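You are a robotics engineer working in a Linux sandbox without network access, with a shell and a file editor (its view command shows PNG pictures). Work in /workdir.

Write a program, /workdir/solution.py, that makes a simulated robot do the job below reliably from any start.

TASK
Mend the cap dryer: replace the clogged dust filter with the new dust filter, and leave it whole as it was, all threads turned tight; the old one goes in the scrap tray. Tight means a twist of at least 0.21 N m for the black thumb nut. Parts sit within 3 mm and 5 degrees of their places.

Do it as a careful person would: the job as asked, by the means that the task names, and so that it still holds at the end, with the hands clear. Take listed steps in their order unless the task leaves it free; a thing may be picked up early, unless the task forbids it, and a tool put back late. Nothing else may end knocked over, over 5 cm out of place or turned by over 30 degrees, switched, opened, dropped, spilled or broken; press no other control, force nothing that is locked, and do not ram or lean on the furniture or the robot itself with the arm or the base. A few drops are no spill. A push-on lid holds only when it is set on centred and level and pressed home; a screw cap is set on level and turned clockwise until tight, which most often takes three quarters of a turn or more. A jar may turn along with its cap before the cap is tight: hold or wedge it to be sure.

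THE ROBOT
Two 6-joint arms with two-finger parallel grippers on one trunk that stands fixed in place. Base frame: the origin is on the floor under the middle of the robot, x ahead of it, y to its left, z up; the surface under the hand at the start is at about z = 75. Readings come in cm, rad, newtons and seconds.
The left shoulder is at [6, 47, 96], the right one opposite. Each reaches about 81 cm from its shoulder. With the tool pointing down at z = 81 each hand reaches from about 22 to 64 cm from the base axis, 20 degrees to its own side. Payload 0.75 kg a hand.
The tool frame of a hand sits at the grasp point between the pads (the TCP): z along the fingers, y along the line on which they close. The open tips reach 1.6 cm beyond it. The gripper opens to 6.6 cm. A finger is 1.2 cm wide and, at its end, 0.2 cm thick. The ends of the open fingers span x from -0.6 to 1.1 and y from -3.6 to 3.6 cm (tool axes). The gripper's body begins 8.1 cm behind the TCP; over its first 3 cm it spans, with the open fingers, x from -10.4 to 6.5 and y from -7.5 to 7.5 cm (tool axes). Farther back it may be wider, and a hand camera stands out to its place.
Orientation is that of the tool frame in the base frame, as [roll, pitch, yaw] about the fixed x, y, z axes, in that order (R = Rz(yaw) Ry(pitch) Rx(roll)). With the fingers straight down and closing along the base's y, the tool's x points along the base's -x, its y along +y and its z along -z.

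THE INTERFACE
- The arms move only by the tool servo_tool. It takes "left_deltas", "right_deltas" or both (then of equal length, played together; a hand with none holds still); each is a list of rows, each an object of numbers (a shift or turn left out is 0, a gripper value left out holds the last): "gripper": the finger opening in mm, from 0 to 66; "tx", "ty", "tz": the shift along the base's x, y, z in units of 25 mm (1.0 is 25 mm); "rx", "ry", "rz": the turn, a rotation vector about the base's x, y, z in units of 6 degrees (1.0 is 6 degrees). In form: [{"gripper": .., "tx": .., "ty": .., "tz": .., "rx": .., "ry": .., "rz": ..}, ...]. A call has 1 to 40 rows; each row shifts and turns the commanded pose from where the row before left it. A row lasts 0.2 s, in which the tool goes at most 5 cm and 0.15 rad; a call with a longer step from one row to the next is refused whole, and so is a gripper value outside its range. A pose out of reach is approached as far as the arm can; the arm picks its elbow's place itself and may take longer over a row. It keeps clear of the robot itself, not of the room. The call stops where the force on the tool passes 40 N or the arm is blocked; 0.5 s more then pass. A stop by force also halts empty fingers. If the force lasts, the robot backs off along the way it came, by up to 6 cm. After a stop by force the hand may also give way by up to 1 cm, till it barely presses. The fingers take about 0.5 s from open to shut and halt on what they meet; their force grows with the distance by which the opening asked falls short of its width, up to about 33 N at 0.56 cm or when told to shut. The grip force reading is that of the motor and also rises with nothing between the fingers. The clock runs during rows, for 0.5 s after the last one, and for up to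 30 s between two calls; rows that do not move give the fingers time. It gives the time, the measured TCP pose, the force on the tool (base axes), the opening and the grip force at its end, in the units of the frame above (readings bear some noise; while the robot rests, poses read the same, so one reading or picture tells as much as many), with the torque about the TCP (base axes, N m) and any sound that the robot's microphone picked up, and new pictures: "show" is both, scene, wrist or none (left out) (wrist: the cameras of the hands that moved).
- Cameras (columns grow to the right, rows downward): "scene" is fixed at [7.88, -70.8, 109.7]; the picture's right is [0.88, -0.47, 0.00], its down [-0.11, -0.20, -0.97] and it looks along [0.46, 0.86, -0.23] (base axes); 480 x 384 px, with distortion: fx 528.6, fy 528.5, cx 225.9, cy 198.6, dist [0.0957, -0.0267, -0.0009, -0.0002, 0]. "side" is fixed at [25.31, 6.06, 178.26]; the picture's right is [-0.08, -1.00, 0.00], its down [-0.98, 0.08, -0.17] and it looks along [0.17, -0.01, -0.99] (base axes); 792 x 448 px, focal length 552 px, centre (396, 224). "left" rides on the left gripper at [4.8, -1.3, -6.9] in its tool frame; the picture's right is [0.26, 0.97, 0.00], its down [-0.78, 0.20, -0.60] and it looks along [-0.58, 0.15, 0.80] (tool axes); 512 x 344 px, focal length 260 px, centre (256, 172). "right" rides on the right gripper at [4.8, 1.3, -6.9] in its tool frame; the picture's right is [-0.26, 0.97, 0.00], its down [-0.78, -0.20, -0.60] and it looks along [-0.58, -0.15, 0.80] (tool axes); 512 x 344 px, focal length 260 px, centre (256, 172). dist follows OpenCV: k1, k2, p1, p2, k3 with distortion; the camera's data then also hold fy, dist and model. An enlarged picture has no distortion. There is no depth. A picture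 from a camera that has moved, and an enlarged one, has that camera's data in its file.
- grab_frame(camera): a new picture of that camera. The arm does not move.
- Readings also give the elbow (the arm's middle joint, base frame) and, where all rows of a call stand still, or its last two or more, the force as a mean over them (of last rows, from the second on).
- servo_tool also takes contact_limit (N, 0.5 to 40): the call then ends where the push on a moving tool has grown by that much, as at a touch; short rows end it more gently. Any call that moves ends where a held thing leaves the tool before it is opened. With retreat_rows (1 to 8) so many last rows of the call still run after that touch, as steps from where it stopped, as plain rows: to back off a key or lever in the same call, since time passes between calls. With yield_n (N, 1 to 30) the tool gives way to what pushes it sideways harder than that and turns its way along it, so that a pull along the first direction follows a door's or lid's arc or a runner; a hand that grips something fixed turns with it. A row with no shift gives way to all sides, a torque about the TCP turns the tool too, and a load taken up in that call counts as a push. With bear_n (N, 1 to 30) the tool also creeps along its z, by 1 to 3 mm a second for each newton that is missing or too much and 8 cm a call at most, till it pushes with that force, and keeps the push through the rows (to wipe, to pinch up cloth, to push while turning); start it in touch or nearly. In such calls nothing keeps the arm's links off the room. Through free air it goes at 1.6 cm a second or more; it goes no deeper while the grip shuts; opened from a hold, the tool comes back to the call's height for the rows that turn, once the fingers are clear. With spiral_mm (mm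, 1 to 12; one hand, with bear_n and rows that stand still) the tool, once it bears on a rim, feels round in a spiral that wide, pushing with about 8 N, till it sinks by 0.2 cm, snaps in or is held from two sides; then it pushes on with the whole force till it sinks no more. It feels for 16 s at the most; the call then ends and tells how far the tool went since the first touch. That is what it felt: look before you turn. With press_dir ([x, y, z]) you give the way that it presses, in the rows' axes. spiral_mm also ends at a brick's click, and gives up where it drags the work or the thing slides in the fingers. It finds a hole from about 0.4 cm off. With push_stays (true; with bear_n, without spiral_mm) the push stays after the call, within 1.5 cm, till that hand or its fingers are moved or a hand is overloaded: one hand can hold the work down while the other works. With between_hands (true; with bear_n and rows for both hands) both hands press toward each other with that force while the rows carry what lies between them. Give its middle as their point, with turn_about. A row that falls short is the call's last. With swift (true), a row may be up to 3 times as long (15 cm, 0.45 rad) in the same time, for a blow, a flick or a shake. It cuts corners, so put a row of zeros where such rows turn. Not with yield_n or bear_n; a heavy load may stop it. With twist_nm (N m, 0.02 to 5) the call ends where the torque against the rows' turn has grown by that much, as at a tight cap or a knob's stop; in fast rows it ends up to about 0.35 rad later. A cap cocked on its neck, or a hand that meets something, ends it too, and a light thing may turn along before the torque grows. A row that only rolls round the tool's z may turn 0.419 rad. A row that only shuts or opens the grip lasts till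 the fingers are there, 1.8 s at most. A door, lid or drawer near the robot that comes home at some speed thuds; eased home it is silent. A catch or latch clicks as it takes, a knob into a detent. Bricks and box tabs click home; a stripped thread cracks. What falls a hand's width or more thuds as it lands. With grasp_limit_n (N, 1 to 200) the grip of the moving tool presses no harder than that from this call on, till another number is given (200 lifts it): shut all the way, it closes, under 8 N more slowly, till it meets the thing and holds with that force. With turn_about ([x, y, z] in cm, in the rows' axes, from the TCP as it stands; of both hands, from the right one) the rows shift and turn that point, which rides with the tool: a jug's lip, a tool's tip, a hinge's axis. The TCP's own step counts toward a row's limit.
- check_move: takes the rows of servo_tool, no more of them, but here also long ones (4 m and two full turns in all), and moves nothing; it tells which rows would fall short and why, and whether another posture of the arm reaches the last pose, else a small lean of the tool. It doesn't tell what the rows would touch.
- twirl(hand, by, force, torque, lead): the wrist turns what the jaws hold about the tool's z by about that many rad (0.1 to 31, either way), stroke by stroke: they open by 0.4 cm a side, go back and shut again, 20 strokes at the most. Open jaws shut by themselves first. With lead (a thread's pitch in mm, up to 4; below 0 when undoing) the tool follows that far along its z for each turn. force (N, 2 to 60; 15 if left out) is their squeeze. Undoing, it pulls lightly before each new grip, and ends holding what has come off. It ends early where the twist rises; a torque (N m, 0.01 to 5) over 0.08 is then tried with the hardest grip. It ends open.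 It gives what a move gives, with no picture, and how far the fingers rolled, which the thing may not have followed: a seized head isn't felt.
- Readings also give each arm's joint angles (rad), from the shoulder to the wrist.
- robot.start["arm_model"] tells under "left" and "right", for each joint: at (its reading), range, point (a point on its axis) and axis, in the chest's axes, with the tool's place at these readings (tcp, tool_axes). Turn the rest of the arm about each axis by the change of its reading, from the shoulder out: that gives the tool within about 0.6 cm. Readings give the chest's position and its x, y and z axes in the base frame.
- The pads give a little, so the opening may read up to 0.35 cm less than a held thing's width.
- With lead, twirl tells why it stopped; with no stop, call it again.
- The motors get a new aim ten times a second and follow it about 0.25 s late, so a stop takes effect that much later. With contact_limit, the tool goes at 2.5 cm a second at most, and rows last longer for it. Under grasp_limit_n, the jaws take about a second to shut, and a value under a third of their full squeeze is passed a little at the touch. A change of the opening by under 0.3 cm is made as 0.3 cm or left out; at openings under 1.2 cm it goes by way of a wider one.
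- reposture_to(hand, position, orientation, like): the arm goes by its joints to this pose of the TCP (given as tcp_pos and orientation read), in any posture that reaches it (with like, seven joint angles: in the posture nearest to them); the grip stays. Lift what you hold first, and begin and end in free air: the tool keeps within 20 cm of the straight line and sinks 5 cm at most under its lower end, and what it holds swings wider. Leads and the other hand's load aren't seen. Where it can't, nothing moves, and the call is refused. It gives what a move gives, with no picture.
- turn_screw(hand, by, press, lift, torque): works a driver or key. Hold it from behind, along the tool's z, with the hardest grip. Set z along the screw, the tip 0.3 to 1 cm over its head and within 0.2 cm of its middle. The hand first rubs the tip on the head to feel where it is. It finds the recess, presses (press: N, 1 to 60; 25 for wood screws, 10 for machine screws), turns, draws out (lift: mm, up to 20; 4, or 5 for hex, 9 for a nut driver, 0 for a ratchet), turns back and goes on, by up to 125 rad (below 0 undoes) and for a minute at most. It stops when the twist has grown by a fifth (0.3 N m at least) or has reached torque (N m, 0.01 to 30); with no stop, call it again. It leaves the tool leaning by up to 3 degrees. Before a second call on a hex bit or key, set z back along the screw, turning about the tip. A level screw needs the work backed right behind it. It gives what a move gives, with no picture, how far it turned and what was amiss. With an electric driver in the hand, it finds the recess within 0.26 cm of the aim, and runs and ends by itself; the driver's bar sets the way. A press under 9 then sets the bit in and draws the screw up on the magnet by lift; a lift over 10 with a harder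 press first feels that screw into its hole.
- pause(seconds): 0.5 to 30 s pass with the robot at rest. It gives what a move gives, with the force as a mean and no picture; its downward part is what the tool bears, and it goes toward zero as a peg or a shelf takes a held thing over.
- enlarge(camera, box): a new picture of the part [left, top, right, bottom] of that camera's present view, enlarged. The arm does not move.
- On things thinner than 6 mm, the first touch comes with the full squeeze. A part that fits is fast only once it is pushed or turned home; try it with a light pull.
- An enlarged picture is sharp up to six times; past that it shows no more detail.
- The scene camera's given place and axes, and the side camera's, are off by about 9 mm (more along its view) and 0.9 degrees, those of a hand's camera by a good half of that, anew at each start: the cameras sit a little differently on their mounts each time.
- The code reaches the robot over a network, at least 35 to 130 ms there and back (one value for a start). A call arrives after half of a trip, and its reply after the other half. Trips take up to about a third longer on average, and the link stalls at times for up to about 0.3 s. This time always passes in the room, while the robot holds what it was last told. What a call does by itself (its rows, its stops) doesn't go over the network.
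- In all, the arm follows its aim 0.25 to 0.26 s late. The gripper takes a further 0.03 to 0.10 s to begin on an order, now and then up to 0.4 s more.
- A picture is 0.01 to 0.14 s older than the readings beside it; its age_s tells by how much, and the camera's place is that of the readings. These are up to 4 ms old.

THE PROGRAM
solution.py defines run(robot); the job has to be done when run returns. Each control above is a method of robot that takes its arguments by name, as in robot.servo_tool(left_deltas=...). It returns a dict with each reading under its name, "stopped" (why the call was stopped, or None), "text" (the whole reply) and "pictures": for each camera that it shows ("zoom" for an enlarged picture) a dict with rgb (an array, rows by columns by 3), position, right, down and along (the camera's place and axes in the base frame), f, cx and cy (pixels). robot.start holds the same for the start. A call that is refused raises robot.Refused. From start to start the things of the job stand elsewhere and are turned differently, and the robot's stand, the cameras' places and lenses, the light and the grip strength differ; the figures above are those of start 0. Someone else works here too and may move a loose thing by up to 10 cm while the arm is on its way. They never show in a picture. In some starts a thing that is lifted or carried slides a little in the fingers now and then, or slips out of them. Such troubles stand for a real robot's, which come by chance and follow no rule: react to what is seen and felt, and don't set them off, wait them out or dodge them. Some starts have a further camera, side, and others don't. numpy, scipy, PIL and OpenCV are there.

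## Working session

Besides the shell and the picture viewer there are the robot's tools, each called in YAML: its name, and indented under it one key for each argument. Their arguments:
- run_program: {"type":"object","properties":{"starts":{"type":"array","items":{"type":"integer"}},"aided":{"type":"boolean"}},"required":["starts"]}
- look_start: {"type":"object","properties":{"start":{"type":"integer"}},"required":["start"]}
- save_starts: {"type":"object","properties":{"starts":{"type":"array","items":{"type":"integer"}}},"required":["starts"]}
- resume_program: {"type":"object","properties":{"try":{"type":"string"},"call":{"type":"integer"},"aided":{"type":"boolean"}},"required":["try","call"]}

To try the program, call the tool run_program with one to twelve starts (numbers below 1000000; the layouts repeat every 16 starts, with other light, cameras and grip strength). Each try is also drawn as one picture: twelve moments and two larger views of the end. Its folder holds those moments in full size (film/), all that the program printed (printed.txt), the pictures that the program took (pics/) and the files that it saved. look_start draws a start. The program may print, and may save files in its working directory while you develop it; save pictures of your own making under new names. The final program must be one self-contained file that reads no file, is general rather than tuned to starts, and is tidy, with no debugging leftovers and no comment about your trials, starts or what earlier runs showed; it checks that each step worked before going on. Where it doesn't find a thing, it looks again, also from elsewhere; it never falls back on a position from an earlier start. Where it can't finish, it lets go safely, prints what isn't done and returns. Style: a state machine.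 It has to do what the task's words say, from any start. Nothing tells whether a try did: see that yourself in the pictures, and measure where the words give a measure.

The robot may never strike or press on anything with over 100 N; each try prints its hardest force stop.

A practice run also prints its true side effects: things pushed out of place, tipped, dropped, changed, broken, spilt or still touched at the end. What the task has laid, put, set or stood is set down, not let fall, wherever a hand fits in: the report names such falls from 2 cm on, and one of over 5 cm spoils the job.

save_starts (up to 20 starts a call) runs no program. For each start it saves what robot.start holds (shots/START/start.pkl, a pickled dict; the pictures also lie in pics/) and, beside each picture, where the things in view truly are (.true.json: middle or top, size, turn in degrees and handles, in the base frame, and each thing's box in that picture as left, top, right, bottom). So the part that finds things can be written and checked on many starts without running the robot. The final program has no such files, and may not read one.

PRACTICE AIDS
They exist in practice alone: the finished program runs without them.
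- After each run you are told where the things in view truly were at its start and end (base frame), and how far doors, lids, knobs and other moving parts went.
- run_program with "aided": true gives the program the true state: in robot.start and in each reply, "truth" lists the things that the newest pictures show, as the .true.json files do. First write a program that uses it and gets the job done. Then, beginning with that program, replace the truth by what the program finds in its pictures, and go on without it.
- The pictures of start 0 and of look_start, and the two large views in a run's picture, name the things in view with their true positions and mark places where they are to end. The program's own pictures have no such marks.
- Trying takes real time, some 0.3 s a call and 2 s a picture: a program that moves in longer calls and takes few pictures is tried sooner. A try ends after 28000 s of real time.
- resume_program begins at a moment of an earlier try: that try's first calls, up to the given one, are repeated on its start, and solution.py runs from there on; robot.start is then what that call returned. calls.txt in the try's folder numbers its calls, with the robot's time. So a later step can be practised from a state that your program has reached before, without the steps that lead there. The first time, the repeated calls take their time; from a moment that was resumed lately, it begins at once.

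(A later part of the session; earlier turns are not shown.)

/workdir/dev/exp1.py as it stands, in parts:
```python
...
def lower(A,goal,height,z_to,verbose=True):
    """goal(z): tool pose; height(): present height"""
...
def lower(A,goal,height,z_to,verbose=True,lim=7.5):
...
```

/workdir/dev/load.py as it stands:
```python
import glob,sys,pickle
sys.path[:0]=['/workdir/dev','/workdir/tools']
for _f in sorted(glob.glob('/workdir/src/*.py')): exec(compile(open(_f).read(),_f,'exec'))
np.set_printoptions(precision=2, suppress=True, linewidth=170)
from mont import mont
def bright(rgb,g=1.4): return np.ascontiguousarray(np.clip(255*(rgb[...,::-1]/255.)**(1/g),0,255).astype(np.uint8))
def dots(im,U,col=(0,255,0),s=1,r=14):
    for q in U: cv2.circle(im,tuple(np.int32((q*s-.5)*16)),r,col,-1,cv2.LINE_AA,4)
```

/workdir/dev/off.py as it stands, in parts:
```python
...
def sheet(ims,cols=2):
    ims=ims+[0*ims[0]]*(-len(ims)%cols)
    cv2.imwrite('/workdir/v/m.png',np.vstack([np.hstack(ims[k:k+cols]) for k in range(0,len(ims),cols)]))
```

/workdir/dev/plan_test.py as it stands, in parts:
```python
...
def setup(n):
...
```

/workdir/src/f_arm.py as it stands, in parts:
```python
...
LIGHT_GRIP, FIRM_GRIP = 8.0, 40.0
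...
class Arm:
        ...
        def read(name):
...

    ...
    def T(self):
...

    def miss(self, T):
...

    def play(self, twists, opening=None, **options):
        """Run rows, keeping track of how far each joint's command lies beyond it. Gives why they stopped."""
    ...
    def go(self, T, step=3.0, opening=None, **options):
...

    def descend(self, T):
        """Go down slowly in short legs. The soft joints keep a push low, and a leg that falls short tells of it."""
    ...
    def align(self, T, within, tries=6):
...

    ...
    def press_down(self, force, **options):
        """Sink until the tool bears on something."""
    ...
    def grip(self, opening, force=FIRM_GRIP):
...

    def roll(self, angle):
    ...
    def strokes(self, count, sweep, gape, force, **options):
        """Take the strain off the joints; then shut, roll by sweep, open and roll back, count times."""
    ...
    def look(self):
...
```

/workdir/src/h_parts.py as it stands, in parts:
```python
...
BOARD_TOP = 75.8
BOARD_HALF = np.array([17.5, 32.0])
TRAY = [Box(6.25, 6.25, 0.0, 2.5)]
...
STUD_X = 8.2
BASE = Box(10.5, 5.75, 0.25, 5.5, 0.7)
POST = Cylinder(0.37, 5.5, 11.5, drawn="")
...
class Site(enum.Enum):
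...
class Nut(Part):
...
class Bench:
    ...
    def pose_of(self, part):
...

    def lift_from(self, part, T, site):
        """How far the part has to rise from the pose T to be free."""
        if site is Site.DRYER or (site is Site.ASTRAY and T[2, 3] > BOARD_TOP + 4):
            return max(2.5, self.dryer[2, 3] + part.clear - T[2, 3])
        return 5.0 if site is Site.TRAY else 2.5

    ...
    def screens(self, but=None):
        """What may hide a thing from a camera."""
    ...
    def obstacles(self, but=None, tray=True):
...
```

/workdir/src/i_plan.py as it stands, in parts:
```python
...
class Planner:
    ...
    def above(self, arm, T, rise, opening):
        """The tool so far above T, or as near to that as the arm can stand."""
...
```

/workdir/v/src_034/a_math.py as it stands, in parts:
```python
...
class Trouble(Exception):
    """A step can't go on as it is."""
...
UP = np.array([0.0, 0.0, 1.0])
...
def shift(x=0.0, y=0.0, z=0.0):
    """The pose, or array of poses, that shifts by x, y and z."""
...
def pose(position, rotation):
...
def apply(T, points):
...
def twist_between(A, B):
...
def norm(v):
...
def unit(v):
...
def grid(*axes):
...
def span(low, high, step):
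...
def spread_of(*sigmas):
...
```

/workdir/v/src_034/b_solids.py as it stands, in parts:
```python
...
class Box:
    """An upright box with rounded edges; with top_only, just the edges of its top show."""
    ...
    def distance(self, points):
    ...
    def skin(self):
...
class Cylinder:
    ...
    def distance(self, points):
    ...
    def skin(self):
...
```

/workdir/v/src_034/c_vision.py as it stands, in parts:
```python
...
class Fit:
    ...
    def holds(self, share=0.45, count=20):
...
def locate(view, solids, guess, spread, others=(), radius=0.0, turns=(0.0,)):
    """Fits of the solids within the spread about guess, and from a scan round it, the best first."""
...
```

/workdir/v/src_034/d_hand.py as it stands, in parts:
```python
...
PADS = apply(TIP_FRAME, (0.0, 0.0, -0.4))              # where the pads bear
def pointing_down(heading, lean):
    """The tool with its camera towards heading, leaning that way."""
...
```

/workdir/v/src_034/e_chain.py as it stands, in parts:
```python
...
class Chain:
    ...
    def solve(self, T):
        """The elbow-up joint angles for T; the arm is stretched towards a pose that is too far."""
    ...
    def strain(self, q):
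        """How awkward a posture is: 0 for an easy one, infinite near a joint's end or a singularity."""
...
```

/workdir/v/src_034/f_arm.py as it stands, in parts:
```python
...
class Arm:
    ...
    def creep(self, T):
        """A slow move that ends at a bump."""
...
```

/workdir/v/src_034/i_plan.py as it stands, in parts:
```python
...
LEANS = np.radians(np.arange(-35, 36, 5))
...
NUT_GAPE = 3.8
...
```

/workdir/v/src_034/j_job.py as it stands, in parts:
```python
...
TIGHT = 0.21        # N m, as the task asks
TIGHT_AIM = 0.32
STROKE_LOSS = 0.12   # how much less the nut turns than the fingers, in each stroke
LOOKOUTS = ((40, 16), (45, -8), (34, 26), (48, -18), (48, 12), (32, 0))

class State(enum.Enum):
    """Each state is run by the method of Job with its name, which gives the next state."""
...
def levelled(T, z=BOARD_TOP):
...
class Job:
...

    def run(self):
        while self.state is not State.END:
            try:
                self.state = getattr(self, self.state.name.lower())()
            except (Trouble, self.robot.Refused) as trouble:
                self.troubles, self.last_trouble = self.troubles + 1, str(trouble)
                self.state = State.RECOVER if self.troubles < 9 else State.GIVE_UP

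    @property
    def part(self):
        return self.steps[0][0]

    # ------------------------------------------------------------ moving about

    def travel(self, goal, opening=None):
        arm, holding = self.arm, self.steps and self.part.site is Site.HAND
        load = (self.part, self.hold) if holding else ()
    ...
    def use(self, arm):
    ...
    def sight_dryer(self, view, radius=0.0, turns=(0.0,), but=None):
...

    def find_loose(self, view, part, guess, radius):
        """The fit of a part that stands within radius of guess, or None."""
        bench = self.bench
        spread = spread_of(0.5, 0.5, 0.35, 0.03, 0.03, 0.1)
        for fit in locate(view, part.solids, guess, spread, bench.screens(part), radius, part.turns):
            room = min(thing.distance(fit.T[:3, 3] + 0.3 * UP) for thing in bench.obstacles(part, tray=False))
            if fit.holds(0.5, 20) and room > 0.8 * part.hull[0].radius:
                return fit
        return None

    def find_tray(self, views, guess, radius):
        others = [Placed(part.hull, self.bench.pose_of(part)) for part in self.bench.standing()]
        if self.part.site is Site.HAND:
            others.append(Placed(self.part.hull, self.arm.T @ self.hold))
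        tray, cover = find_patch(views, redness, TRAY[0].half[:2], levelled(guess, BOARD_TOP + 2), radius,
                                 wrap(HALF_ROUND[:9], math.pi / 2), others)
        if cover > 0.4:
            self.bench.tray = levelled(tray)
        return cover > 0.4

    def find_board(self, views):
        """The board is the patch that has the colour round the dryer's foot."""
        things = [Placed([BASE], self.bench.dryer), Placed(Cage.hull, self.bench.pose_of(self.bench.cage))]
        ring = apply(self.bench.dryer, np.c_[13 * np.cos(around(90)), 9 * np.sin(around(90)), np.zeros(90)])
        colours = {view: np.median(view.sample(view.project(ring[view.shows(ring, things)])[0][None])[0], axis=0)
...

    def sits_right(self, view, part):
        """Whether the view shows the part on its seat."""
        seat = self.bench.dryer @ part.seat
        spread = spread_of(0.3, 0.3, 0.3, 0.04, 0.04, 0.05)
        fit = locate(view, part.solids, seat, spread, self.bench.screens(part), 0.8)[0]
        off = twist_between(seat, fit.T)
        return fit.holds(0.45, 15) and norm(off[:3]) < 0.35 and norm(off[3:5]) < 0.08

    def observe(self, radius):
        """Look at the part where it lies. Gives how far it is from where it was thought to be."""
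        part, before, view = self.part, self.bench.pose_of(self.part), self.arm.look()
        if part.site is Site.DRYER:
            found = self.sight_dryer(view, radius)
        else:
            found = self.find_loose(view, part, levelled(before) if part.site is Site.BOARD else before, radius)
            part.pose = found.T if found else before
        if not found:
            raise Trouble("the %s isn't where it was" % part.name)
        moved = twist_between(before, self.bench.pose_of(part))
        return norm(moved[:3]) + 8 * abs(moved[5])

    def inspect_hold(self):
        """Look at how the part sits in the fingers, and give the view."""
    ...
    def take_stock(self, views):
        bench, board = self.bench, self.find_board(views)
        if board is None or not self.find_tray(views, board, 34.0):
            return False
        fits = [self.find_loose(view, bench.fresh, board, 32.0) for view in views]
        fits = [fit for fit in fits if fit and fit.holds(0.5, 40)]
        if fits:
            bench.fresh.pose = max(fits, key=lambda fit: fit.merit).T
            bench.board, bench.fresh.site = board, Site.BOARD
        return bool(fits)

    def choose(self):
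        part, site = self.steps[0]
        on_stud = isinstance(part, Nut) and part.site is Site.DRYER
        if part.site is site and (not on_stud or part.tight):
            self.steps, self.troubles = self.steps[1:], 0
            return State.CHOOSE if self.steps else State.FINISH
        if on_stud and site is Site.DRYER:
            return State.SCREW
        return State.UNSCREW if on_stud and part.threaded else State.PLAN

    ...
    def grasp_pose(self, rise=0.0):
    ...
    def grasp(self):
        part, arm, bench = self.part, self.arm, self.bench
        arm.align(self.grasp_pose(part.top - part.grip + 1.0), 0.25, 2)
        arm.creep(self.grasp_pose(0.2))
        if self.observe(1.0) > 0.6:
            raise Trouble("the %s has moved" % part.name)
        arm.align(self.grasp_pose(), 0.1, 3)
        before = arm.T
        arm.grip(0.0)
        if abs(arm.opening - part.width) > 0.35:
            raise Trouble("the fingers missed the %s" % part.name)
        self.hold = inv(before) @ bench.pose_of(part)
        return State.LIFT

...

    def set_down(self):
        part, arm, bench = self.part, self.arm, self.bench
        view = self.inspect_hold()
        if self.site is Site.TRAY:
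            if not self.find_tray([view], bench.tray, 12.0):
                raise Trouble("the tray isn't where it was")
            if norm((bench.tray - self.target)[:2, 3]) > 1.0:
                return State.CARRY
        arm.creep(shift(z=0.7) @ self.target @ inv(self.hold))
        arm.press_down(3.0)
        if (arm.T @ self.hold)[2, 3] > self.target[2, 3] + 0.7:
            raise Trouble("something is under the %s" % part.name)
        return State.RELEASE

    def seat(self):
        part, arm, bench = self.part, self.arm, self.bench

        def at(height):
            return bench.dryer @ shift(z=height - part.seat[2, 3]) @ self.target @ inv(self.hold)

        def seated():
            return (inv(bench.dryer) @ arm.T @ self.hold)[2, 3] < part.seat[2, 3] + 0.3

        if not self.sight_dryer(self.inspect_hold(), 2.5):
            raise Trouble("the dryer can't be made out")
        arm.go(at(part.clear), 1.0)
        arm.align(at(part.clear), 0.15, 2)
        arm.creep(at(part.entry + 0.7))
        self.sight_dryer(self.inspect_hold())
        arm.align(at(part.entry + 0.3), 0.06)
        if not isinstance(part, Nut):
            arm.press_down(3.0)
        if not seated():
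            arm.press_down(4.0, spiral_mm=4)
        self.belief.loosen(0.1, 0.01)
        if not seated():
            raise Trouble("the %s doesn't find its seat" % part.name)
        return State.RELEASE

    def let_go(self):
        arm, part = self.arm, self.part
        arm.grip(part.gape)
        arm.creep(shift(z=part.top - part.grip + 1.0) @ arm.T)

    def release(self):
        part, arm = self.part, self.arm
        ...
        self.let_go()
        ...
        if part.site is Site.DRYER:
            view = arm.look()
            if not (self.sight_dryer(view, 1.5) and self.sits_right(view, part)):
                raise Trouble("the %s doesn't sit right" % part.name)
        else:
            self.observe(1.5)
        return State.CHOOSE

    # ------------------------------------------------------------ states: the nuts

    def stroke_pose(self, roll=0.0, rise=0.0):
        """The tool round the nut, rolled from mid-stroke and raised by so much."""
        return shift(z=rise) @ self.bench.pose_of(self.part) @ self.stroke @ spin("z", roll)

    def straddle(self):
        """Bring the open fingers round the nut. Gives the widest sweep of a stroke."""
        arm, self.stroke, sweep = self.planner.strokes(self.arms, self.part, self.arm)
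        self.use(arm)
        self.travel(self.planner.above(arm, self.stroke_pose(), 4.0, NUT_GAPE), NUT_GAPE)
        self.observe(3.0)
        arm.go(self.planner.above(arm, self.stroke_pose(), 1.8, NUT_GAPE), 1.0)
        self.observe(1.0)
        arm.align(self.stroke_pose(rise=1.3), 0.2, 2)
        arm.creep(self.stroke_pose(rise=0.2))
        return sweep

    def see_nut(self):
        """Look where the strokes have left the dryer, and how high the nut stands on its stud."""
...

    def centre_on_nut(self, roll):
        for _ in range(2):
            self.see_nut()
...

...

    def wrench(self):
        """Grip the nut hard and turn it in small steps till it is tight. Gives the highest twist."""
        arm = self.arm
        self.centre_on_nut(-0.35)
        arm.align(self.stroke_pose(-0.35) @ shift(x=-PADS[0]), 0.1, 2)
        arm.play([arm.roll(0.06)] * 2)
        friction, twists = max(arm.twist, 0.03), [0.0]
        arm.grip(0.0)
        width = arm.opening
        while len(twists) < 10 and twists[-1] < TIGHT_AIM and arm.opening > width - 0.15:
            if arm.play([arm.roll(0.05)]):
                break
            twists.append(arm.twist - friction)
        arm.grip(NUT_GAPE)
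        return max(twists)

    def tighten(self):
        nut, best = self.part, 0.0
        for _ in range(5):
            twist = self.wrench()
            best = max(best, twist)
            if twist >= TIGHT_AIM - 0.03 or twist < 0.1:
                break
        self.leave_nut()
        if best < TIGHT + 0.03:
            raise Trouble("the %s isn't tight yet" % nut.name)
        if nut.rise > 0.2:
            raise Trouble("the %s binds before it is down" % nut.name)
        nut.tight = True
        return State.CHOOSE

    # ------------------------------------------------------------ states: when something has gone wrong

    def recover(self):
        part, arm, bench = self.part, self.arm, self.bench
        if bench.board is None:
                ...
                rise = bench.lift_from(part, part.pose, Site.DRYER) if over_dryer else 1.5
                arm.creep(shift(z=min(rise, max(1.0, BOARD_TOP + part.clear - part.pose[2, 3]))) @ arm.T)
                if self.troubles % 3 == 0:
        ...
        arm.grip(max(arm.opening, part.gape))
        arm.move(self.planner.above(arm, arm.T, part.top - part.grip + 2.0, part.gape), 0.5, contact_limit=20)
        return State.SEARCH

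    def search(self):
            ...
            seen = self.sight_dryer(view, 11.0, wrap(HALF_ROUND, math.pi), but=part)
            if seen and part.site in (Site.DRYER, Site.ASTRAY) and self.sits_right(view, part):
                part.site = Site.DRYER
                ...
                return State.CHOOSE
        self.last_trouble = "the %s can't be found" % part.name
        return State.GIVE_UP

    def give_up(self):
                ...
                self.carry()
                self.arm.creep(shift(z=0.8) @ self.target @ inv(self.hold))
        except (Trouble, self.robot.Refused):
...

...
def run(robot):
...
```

```bash
cd /workdir && cp src/j_job.py /tmp/j_job.py && python3 - <<'E'
J='/tmp/j_job.py'
def sub(old, new, count=1, path=J):
    s=open(path).read()
    assert s.count(old)>=1, (path, old)
    if count==1: assert s.count(old)==1, (path, old, s.count(old))
    open(path,'w').write(s.replace(old,new))
def between(a,b,new):
    s=open(J).read(); i=s.index(a); j=s.index(b,i); open(J,'w').write(s[:i]+new+s[j:])
sub('''STROKE_LOSS = 0.12   # how much less the nut turns than the fingers, in each stroke
''','''PATIENCE = 20       # how many troubles are put up with
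''')
sub("self.troubles < 9 else","self.troubles < PATIENCE else")
sub("self.steps, self.troubles = self.steps[1:], 0","self.steps = self.steps[1:]")
between("    def find_loose(","    def find_tray(",'''    def find_loose(self, view, part, guess, radius):
        """The fit of a part that stands within radius of guess, or None."""
        bench = self.bench
        spread = spread_of(0.5, 0.5, 0.35, 0.03, 0.03, 0.1)
        for fit in locate(view, part.solids, guess, spread, bench.screens(part), radius, part.turns):
            room = min(thing.distance(fit.T[:3, 3] + 0.3 * UP) for thing in bench.obstacles(part, tray=False))
            fits_in = room > 0.8 * part.hull[0].radius or guess[2, 3] > BOARD_TOP + 4
            if fit.holds(0.5 if radius < 5 else 0.62, 20) and fits_in:
                return fit
        return None

    def find_on_seat(self, view, part, rises=(0.0,)):
        """Whether the view shows the part on or over its seat. If it doesn't sit right there, it counts as astray."""
        seat, spread = self.bench.dryer @ part.seat, spread_of(0.3, 0.3, 0.3, 0.04, 0.04, 0.05)
        fit = max((locate(view, part.solids, shift(z=rise) @ seat, spread, self.bench.screens(part), 0.8)[0]
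                   for rise in rises), key=lambda fit: fit.merit)
        off = twist_between(seat, fit.T)
        if not fit.holds(0.5, 15) or off[2] < -0.7:
            return False
        right = norm(off[:2]) < part.leeway and abs(off[2]) < 0.35 and norm(off[3:5]) < 0.08
        part.site, part.pose = Site.DRYER if right or part.threaded else Site.ASTRAY, fit.T
        return True

''')
between("    def sits_right(","    def observe(",'''    def tray_has_moved(self, view):
        before = self.bench.tray
        if not self.find_tray([view], before, 12.0):
            self.arm.go(self.planner.above(self.arm, self.arm.T, 14.0, self.arm.opening), 1.5)
            if not self.find_tray([self.arm.look()], before, 16.0):
                raise Trouble("the tray isn't where it was")
            return True
        return norm((self.bench.tray - before)[:2, 3]) > 1.0

''')
sub('''            bench.board, bench.fresh.site = board, Site.BOARD
''','''            bench.board, bench.fresh.site, self.belief.home = board, Site.BOARD, bench.dryer
''')
sub("        arm.creep(self.grasp_pose(0.2))","        arm.descend(self.grasp_pose(0.2))")
sub('''        return State.UNSCREW if on_stud and part.threaded else State.PLAN''','''        return State.UNSCREW if part.threaded else State.PLAN''')
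between("    def set_down(","    def seat(",'''    def set_down(self):
        part, arm = self.part, self.arm
        view = self.inspect_hold()
        if self.site is Site.TRAY and self.tray_has_moved(view):
            return State.CARRY
        arm.descend(shift(z=0.7) @ self.target @ inv(self.hold))
        if self.site is Site.TRAY and self.tray_has_moved(self.inspect_hold()):
            raise Trouble("the tray has moved")
        arm.press_down(3.0)
        if (arm.T @ self.hold)[2, 3] > self.target[2, 3] + 0.7:
            raise Trouble("something is under the %s" % part.name)
        return State.RELEASE

''')
sub("        arm.creep(at(part.entry + 0.7))","        arm.descend(at(part.entry + 0.7))")
sub('''            raise Trouble("the %s doesn't find its seat" % part.name)
''','''            raise Trouble("the %s doesn't find its seat" % part.name)
        for _ in range(3 if part is bench.cage else 0):   # its pin has play in the hood
            self.sight_dryer(self.inspect_hold())
            if norm(arm.miss(at(part.seat[2, 3]))[:2]) < 0.08:
                break
            arm.align(at(part.seat[2, 3]), 0.05, 3)
''')
sub("        arm.creep(shift(z=part.top - part.grip + 1.0) @ arm.T)","        arm.go(shift(z=part.top - part.grip + 1.0) @ arm.T, 0.5)")
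between('''        if part.site is Site.DRYER:
            view = arm.look()''','''    # ------------------------------------------------------------ states: the nuts''','''        view = arm.look()
        if part.site is not Site.DRYER:
            self.observe(1.5, view)
            if part.site is Site.TRAY:
                self.find_tray([view], self.bench.tray, 12.0)
                part.site = self.bench.site_at(part.pose)
        elif not (self.sight_dryer(view, 1.5, but=part) and self.find_on_seat(view, part)):
            raise Trouble("the %s doesn't show on its seat" % part.name)
        elif part.site is Site.ASTRAY:
            part.leeway += 0.05
            self.note("the %s doesn't sit right" % part.name)
        return State.CHOOSE

''')
sub('''    def observe(self, radius):''','''    def observe(self, radius, view=None):''')
sub('''self.bench.pose_of(self.part), self.arm.look()
        if part.site''','''self.bench.pose_of(self.part), view or self.arm.look()
        if part.site''')
between("    def run(self):","    @property",'''    def run(self):
        while self.state is not State.END:
            try:
                self.state = getattr(self, self.state.name.lower())()
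            except (Trouble, self.robot.Refused) as trouble:
                self.note(trouble)
                self.state = State.RECOVER
            if self.troubles >= PATIENCE and self.state in (State.RECOVER, State.PLAN):
                self.state = State.GIVE_UP

    def note(self, trouble):
        self.troubles, self.last_trouble = self.troubles + 1, str(trouble)

''')
between("    def straddle(","    def see_nut(",'''    def straddle(self):
        """Bring the open fingers round the nut."""
        arm, self.stroke = self.planner.strokes(self.arms, self.part, self.arm)
        self.use(arm)
        self.travel(self.planner.above(arm, self.stroke_pose(), 4.0, NUT_GAPE), NUT_GAPE)
        self.observe(3.0)
        arm.go(self.planner.above(arm, self.stroke_pose(), 1.8, NUT_GAPE), 1.0)
        self.observe(1.0)
        arm.align(self.stroke_pose(rise=1.3), 0.2, 2)
        arm.descend(self.stroke_pose(rise=0.2))
        self.part.wound, self.stops = False, 0

''')
between("    def centre_on_nut(","    def wrench(",'''    def centre_on_nut(self, roll, homeward=0.0):
        """Stand round the nut; so much to one side that the closing fingers draw a drifted dryer back."""
        for _ in range(2):
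            self.see_nut()
            tool = self.stroke_pose(roll)
            rolled, across = norm(self.arm.miss(tool)[3:]) > 0.2, unit(tool[:3, 1] * (1, 1, 0))
            drift = ((self.bench.dryer - self.belief.home) @ self.part.seat)[:3, 3] @ across
            self.arm.align(shift(*-across * np.clip(drift, -homeward, homeward)) @ tool, 0.1, 3)
            if not rolled:
                break

    def wind(self, sweep, force=LIGHT_GRIP, count=4):
        """Give the nut some strokes, clockwise if sweep is positive. Gives whether they all ran."""
        nut = self.part
        self.centre_on_nut(-sweep / 2, 0.25 if 0.5 < nut.turns_out < Nut.thread_turns - 1.0 else 0.0)
        stopped, nut.wound = self.arm.strokes(count, sweep, NUT_GAPE, force), True
        self.stops = self.stops + 1 if stopped else 0
        if self.stops > 2:
            raise Trouble(stopped)
        if stopped:
            self.arm.grip(NUT_GAPE)
        else:
            nut.turns_out -= count * sweep / SWEEP / 8
        return not stopped

    def leave_nut(self):
        self.see_nut()
        self.arm.align(self.stroke_pose(), 0.2, 1)
        self.arm.go(self.stroke_pose(rise=1.5), 0.5)

    def unscrew(self):
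        nut = self.part
        self.straddle()
        if nut.rise < 0.1 or nut.tight:
            self.wind(-SWEEP / 2, FIRM_GRIP, 3)
        nut.tight, start = False, nut.turns_out
        while nut.turns_out < Nut.thread_turns + (0.4 if nut.rise > 0.42 else 3.0):
            if nut.turns_out > start + 3 and nut.rise < 0.12:
                nut.turns_out, nut.tight = 0.0, True
                raise Trouble("the %s doesn't turn" % nut.name)
            self.wind(-SWEEP)
        nut.threaded = False
        self.leave_nut()
        return State.CHOOSE

    def screw(self):
        nut = self.part
        self.straddle()
        nut.threaded = True
        while nut.turns_out > (0.0 if nut.rise < 0.25 else -2.5):
            if nut.rise > Nut.pitch * nut.turns_out + 0.35:
                return self.start_nut_anew()
            if not self.wind(SWEEP) and nut.turns_out < 1:
                break
        return State.TIGHTEN

    def start_nut_anew(self):
        nut = self.part
        self.note("the %s doesn't run down its stud" % nut.name)
        nut.turns_out, nut.tight = min(nut.rise / Nut.pitch, Nut.thread_turns) - 1.0, True
        self.steps.insert(0, (nut, Site.BOARD))
        self.leave_nut()
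        return State.CHOOSE

''')
between("    def wrench(","    # ------------------------------------------------------------ states: when",'''    def wrench(self):
        """Grip the nut hard and turn it in small steps till it is tight. Gives the highest twist."""
        arm = self.arm
        self.centre_on_nut(-SWEEP / 2)
        arm.align(self.stroke_pose(-SWEEP / 2) @ shift(x=-0.7 * PADS[0]), 0.1, 2)
        arm.play([arm.roll(0.06)] * 2)
        friction, twists = max(arm.twist, 0.03), [0.0]
        arm.grip(0.0)
        width = arm.opening
        while len(twists) < 13 and twists[-1] < TIGHT_AIM and arm.opening > width - 0.15:
            if arm.play([arm.roll(0.05)]):
                break
            twists.append(arm.twist - friction)
        arm.grip(NUT_GAPE)
        return max(twists)

    def tighten(self):
        nut, best, before = self.part, 0.0, self.bench.dryer
        for _ in range(8):
            twist = self.wrench()
            best = max(best, twist)
            if twist >= TIGHT_AIM - 0.03 or abs(twist_between(before, self.bench.dryer)[5]) > 0.12:
                break
            if twist < 0.08:
                self.wind(SWEEP)
        self.see_nut()
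        if nut.rise > 0.3:
            return self.start_nut_anew()
        self.leave_nut()
        if best < TIGHT + 0.03:
            raise Trouble("the %s isn't tight yet" % nut.name)
        nut.tight = True
        return State.CHOOSE

''')
sub("                arm.creep(shift(z=min(rise, max(1.0, BOARD_TOP + part.clear - part.pose[2, 3]))) @ arm.T)","                arm.go(shift(z=min(rise, max(1.0, BOARD_TOP + part.clear - part.pose[2, 3]))) @ arm.T, 0.5)")
sub("part.gape), 0.5, contact_limit=20)","part.gape), 0.5)")
between('''            if seen and part.site in (Site.DRYER, Site.ASTRAY)''','''        self.last_trouble = "the %s can't be found"''','''            if seen and part.site in (Site.DRYER, Site.ASTRAY) and self.find_on_seat(view, part, (0.0, 1.5)):
                return State.CHOOSE
            for level in () if part.threaded else (BOARD_TOP, BOARD_TOP + BASE_TOP):
                fit = self.find_loose(view, part, levelled(last, level), radius)
                if fit:
                    self.find_tray([view], bench.tray, 12.0)
                    part.site, part.pose = bench.site_at(fit.T), fit.T
                    return State.CHOOSE
''')
sub("                self.arm.creep(shift(z=0.8)","                self.arm.descend(shift(z=0.8)")
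E
grep -n "creep" /tmp/j_job.py; cat /tmp/bash_jobs.1000/5b1dd62e26de/stdout
```

```text
(no output)
```

```bash
cd /workdir; cat /tmp/bash_jobs.1000/5b1dd62e26de/stdout /tmp/bash_jobs.1000/5b1dd62e26de/stderr; echo; diff <(cat src/j_job.py) /tmp/j_job.py | wc -l; grep -c creep /tmp/j_job.py src/*.py
```

```text
0: | l l11 s-1 st0.00 r3.24 | r l17 s6 st0.91 r3.40 | l l11 s-1 st0.00 r3.58 | r l17 s6 st0.90 r3.40
1: | l l11 s2 st0.00 r1.74 | l l11 s11 st0.85 r1.85   !!!! no arm can move the air hood
2: | l l11 s2 st0.00 r1.74 | r l17 s5 st0.64 r2.01 | l l11 s2 st0.00 r1.74 | r l17 s5 st0.62 r2.01
3: | l l14 s-1 st0.10 r1.67 | r l14 s1 st0.00 r1.06 | l l14 s-1 st0.08 r1.67 | r l14 s1 st0.00 r1.06
4: | l l11 s2 st0.00 r1.74 | l l8 s2 st0.15 r2.89 | l l11 s2 st0.00 r1.74 | l l8 s2 st0.13 r3.31
5: | l l8 s2 st0.01 r2.89 | l l8 s6 st0.13 r2.55 | l l8 s2 st0.00 r3.31 | l l8 s6 st0.12 r3.14
6: | l l11 s2 st0.00 r1.74 | r l17 s6 st1.20 r2.01   !!!! no arm can move the charcoal filter
7: | l l11 s2 st0.00 r1.74 | l l8 s6 st0.52 r2.55 | l l11 s2 st0.00 r1.74 | r l14 s1 st0.05 r1.06
8: | l l14 s1 st0.00 r1.36 | r l14 s1 st0.00 r1.06 | l l14 s1 st0.00 r1.36 | r l14 s1 st0.00 r1.06
9: | l l8 s2 st0.00 r2.89 | l l8 s6 st0.24 r2.55 | l l8 s2 st0.00 r3.31 | l l8 s6 st0.22 r3.14
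10: | l l11 s-1 st0.00 r3.24 | r l11 s1 st1.05 r3.24 | l l11 s-1 st0.00 r3.58 | r l11 s1 st1.05 r3.58
11: | l l8 s2 st0.07 r2.89 | l l8 s6 st0.61 r2.55   !!!! no arm can move the air hood
12: | l l8 s2 st0.00 r2.89 | l l8 s2 st0.00 r2.89 | l l8 s2 st0.00 r3.31 | l l8 s2 st0.00 r3.31
13: | l l11 s5 st0.00 r1.49 | l l8 s2 st0.00 r2.89   !!!! no arm can move the charcoal filter
14: | l l14 s1 st0.00 r1.36 | r l14 s1 st0.00 r1.06 | l l14 s1 st0.00 r1.36 | r l14 s1 st0.00 r1.06
15: | l l11 s2 st0.00 r1.74 | l l8 s6 st0.48 r2.55 | l l11 s2 st0.00 r1.74 | l l8 s6 st0.46 r3.14
286
/tmp/j_job.py:0
src/a_math.py:0
src/b_solids.py:0
src/c_vision.py:0
src/d_hand.py:0
src/e_chain.py:0
src/f_arm.py:0
src/g_belief.py:0
src/h_parts.py:0
src/i_plan.py:0
src/j_job.py:8
```

```bash
cd /workdir && cp /tmp/j_job.py src/j_job.py && python3 - <<'E'
def sub(path, old, new):
    s=open(path).read(); assert s.count(old)==1,(old,s.count(old)); open(path,'w').write(s.replace(old,new))
H='src/h_parts.py'
sub(H,"BASE = Box(10.5, 5.75, 0.25, 5.5, 0.7)","BASE_TOP = 5.5\nBASE = Box(10.5, 5.75, 0.25, BASE_TOP, 0.7)")
sub(H,'''    def lift_from(self''','''    def site_at(self, T):
        """Where a loose part at the pose T is."""
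        if T[2, 3] > BOARD_TOP + 4:
            return Site.ASTRAY
        return Site.TRAY if np.abs(apply(inv(self.tray), T[:3, 3])[:2]).max() < 3.2 else Site.BOARD

    def lift_from(self''')
E
for n in 1 6 11 13; do cut -c1-125 v/plan_$n.txt; done; python3 tools/summ.py | sed -n '1,40p' | cut -c1-220
```

```text
LAYOUT 1
 dome cage           left  -> BOARD lean  5 strain 0.0 0.1 room 8.8 10.2 cost 1.4 at [31. -4.] ways 1 3 top 22 5.2s 
   strokes left lean 11 side 2 sweep 0.80 strain 0.00 room 1.74 way 3 [0.53 0.48 1.66 0.2  0.89 2.29]
 first thumb nut     left  -> BOARD lean  5 strain 0.0 0.0 room 1.7 2.3 cost 0.2 at [34. 10.] ways 3 3 top 18 4.3s 
   strokes left lean 11 side 11 sweep 0.80 strain 0.85 room 1.85 way 3 [ 0.88  0.98  0.74 -0.19  1.39 -0.16]
 second thumb nut    left  -> BOARD lean 10 strain 0.2 0.0 room 1.2 1.8 cost 0.2 at [33. 17.] ways 1 3 top 20 3.9s 
  !!!! no arm can move the air hood
LAYOUT 6
 dome cage           left  -> BOARD lean 20 strain 0.0 0.0 room 8.9 6.7 cost 0.8 at [33. 16.] ways 1 3 top 22 1.9s 
   strokes left lean 11 side 2 sweep 0.80 strain 0.00 room 1.74 way 3 [0.52 0.69 1.29 0.2  1.09 2.11]
 first thumb nut     left  -> BOARD lean  5 strain 0.0 0.0 room 1.7 3.5 cost 0.3 at [52. 26.] ways 3 2 top 10 3.3s 
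   strokes right lean 17 side 6 sweep 0.80 strain 1.20 room 2.01 way 1 [0.82 1.02 0.68 0.09 1.16 2.46]
 second thumb nut    right -> BOARD lean 25 strain 0.3 0.0 room 4.2 2.6 cost 0.3 at [38. -8.] ways 3 2 top 9 4.3s 
 air hood            left  -> BOARD lean 15 strain 0.1 0.0 room 12.7 16.5 cost 0.8 at [30. -5.] ways 2 3 top 15 9.4s 
 filter guard        left  -> BOARD lean 10 strain 0.0 0.0 room 7.4 1.3 cost 0.7 at [32. 31.] ways 2 3 top 15 3.4s 
  !!!! no arm can move the charcoal filter
LAYOUT 11
 dome cage           left  -> BOARD lean 15 strain 0.0 0.2 room 8.9 7.5 cost 1.0 at [40. -2.] ways 1 3 top 22 1.9s 
   strokes left lean 8 side 2 sweep 0.80 strain 0.07 room 2.89 way 3 [0.39 0.76 1.14 0.14 1.19 2.1 ]
 first thumb nut     left  -> BOARD lean  5 strain 0.0 0.0 room 2.6 1.6 cost 0.2 at [44. 27.] ways 1 3 top 14 4.1s 
   strokes left lean 8 side 6 sweep 0.80 strain 0.61 room 2.55 way 3 [ 0.78  0.94  0.8  -0.14  1.4  -0.68]
 second thumb nut    left  -> BOARD lean 10 strain 0.1 0.0 room 1.7 4.5 cost 0.2 at [37. 11.] ways 3 2 top 9 3.5s 
  !!!! no arm can move the air hood
LAYOUT 13
 dome cage           left  -> BOARD lean  0 strain 0.0 0.0 room 8.6 5.7 cost 0.3 at [30. 13.] ways 1 3 top 22 2.5s 
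   strokes left lean 11 side 5 sweep 0.80 strain 0.00 room 1.49 way 3 [0.24 0.18 2.16 0.27 0.75 2.23]
 first thumb nut     left  -> BOARD lean  5 strain 0.0 0.0 room 1.7 1.4 cost 0.4 at [52. 35.] ways 3 3 top 14 4.0s 
   strokes left lean 8 side 2 sweep 0.80 strain 0.00 room 2.89 way 3 [ 0.58  0.68  1.31 -0.01  1.3   0.11]
 second thumb nut    left  -> BOARD lean  0 strain 0.0 0.1 room 1.7 3.0 cost 0.5 at [43. 10.] ways 1 2 top 9 7.9s 
 air hood            left  -> BOARD lean 10 strain 0.0 0.1 room 9.6 13.0 cost 1.2 at [26. -8.] ways 2 3 top 15 21.4s 
 filter guard        left  -> BOARD lean  0 strain 0.0 0.3 room 7.4 2.7 cost 2.1 at [49. 13.] ways 2 3 top 15 14.0s 
  !!!! no arm can move the charcoal filter
0 base [44.8, 5.8] -51.0 | filter [35.2, 32.6] 12.0 | tray [55.1, -19.8] -90.0 | board [45.0, 4.7] -90.0 [31.97, 14.97, 102.68] [32.81, -12.89, 105.73] [-0.0, 0.02, 96.0] ['scene', 'right', 'left', 'side'] [  7.88 -70.8 
1 base [45.5, 12.4] -84.0 | filter [31.6, 27.0] -139.0 | tray [50.3, -24.3] -90.0 | board [40.1, 0.1] -90.0 [36.0, 21.13, 104.68] [28.2, -6.22, 107.46] [-0.02, 0.0, 96.0] ['scene', 'right', 'left', 'side'] [   2.63 -104.
2 base [48.3, 7.7] -88.0 | filter [34.9, 30.7] 142.0 | tray [51.2, -14.7] -91.0 | board [41.5, 9.9] -91.0 [31.0, 16.89, 109.99] [33.29, -11.54, 102.42] [0.01, 0.01, 96.01] ['scene', 'right', 'left', 'side'] [-26.23  89.8
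3 base [36.7, -8.9] -98.0 | filter [36.0, 21.9] 78.0 | tray [53.5, -27.2] -89.0 | board [43.1, -2.8] -89.0 | leaflet [76.0, 1.5] -84.0 [34.86, 4.56, 99.32] [38.19, -35.6, 111.85] [0.0, -0.01, 96.01] ['scene', 'right', 'l
4 base [34.0, 10.4] -103.0 | filter [29.4, 32.5] 156.0 | tray [46.4, -11.9] -90.0 | board [36.6, 12.6] -90.0 | leaflet [70.8, 7.0] -91.0 [34.87, 22.92, 102.62] [28.53, -4.56, 106.78] [-0.01, 0.02, 95.97] ['scene', 'right
5 base [39.2, 5.8] -134.0 | filter [36.9, 36.1] -165.0 | tray [49.7, -13.3] -90.0 | board [39.8, 11.2] -90.0 [30.53, 17.87, 109.13] [33.56, -10.69, 103.48] [0.01, 0.02, 96.02] ['scene', 'right', 'left', 'side'] [-25.55  
6 base [49.4, 9.4] -95.0 | filter [42.6, 28.6] 171.0 | tray [50.9, -20.0] -91.0 | board [41.4, 4.7] -91.0 | leaflet [76.5, 2.3] -93.0 [31.72, 15.54, 106.52] [34.49, -7.17, 99.37] [0.01, 0.0, 96.01] ['scene', 'right', 'le
7 base [36.8, 8.6] -94.0 | filter [35.6, 27.6] -3.0 | tray [53.6, -20.1] -90.0 | board [43.5, 4.4] -90.0 [39.41, 28.32, 103.36] [27.94, -7.29, 105.82] [0.03, -0.02, 96.0] ['scene', 'right', 'left', 'side'] [ 18.93   9.93
8 base [31.6, 0.7] -90.0 | filter [32.5, 28.5] -135.0 | tray [46.9, -16.6] -91.0 | board [37.3, 8.1] -91.0 [26.46, 11.73, 108.23] [32.19, -14.36, 99.5] [0.01, -0.0, 96.01] ['scene', 'right', 'left', 'side'] [-24.24 -44.6
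9 base [39.5, 6.2] -127.0 | filter [32.3, 31.1] -166.0 | tray [53.6, -19.2] -88.0 | board [42.8, 5.0] -88.0 [36.78, 19.8, 102.7] [33.88, -9.74, 99.44] [-0.0, 0.0, 95.99] ['scene', 'right', 'left', 'side'] [ 19.41  79.28 
10 base [43.3, 1.7] -44.0 | filter [37.1, 26.8] -113.0 | tray [54.2, -18.9] -91.0 | board [44.5, 5.7] -91.0 [33.15, 12.18, 105.23] [33.19, -11.87, 99.47] [0.01, -0.0, 95.99] ['scene', 'right', 'left', 'side'] [ 35.52  83
11 base [52.2, 16.4] -113.0 | filter [37.3, 21.3] -90.0 | tray [54.7, -15.7] -159.0 | board [47.2, 1.3] -90.0 [34.36, 29.5, 103.74] [28.35, -5.02, 106.18] [0.01, 0.0, 95.99] ['scene', 'right', 'left', 'side'] [ 25.62  76
12 base [36.1, 13.5] -128.0 | filter [33.2, 35.3] -88.0 | tray [46.5, -12.5] -90.0 | board [36.5, 12.0] -90.0 [34.64, 30.41, 107.64] [28.4, -4.7, 104.11] [-0.01, -0.0, 96.0] ['scene', 'right', 'left', 'side'] [ 11.91 121
13 base [42.2, 27.9] -61.0 | filter [27.1, 30.6] -89.0 | tray [45.0, -6.3] -20.0 | board [37.4, 10.7] -89.0 [31.43, 48.35, 101.81] [28.73, 2.46, 99.27] [0.02, -0.0, 96.01] ['scene', 'right', 'left', 'side'] [-20.74 -42.4
14 base [29.0, 3.3] -86.0 | filter [33.0, 20.8] -94.0 | tray [40.6, -16.9] 161.0 | board [36.0, 0.2] -90.0 [26.66, 11.17, 106.58] [27.75, -8.03, 107.54] [0.0, -0.01, 96.0] ['scene', 'right', 'left', 'side'] [-18.41 -54.3
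15 base [31.3, 5.1] -101.0 | filter [34.8, 32.2] 87.0 | tray [47.8, -17.4] -91.0 | board [38.2, 7.3] -91.0 | leaflet [70.8, 16.3] -85.0 [31.43, 16.17, 104.9] [32.68, -13.18, 99.51] [-0.0, -0.0, 96.0] ['scene', 'right', '
```

```bash
cd /workdir && cat > /tmp/d.py <<'E'
__name__='x'
exec(open('/workdir/dev/plan_test.py').read())
ims=[]
for n in (1,6,11,13,0,2):
    arms,b,pl=setup(n)
    im=np.full((420,720,3),255,np.uint8)
    def px(p): return np.int32(np.c_[400-8*p[:,1],560-8*p[:,0]])
    x,y=grid(span(15,68,1.5),span(-38,48,1.5)).T
    for arm,col,d in ((arms[0],(255,200,200),-1),(arms[1],(200,200,255),1)):
        spots=shift(x,y,BOARD_TOP); away=arm.chain.shoulder-spots[:,:3,3]; leans=LEANS[LEANS>=0]
        tools=shift(z=2+3)@spots[:,None]@pointing_down(np.arctan2(away[:,1:2],away[:,:1]),leans)
        reach=(arm.chain.strain(arm.chain.solve(tools@shift(*-PADS)))+4*leans**2).min(axis=1)
        for u,r in zip(px(np.c_[x,y]),reach):
            if np.isfinite(r): cv2.circle(im,(int(u[0])+2*d,int(u[1])),3 if r<1 else 1,col,-1)
    for sol,T in [([Box(*BOARD_HALF,-.8,0)],b.board),(TRAY,b.tray),([BASE],b.dryer)]+[(p.hull,b.pose_of(p)) for p in (b.fresh,)]:
        for s in sol:
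            for u in px(apply(T,s.skin())): cv2.circle(im,tuple(map(int,u)),2,(0,0,0),-1)
    cv2.putText(im,str(n),(10,30),0,1,(0,0,255),2); ims.append(im)
cv2.imwrite('/workdir/v/m.png',np.vstack([np.hstack(ims[k:k+2]) for k in (0,2,4)]))
E
rm -f v/m.png; python3 /tmp/d.py
```

```text
(no output)
```

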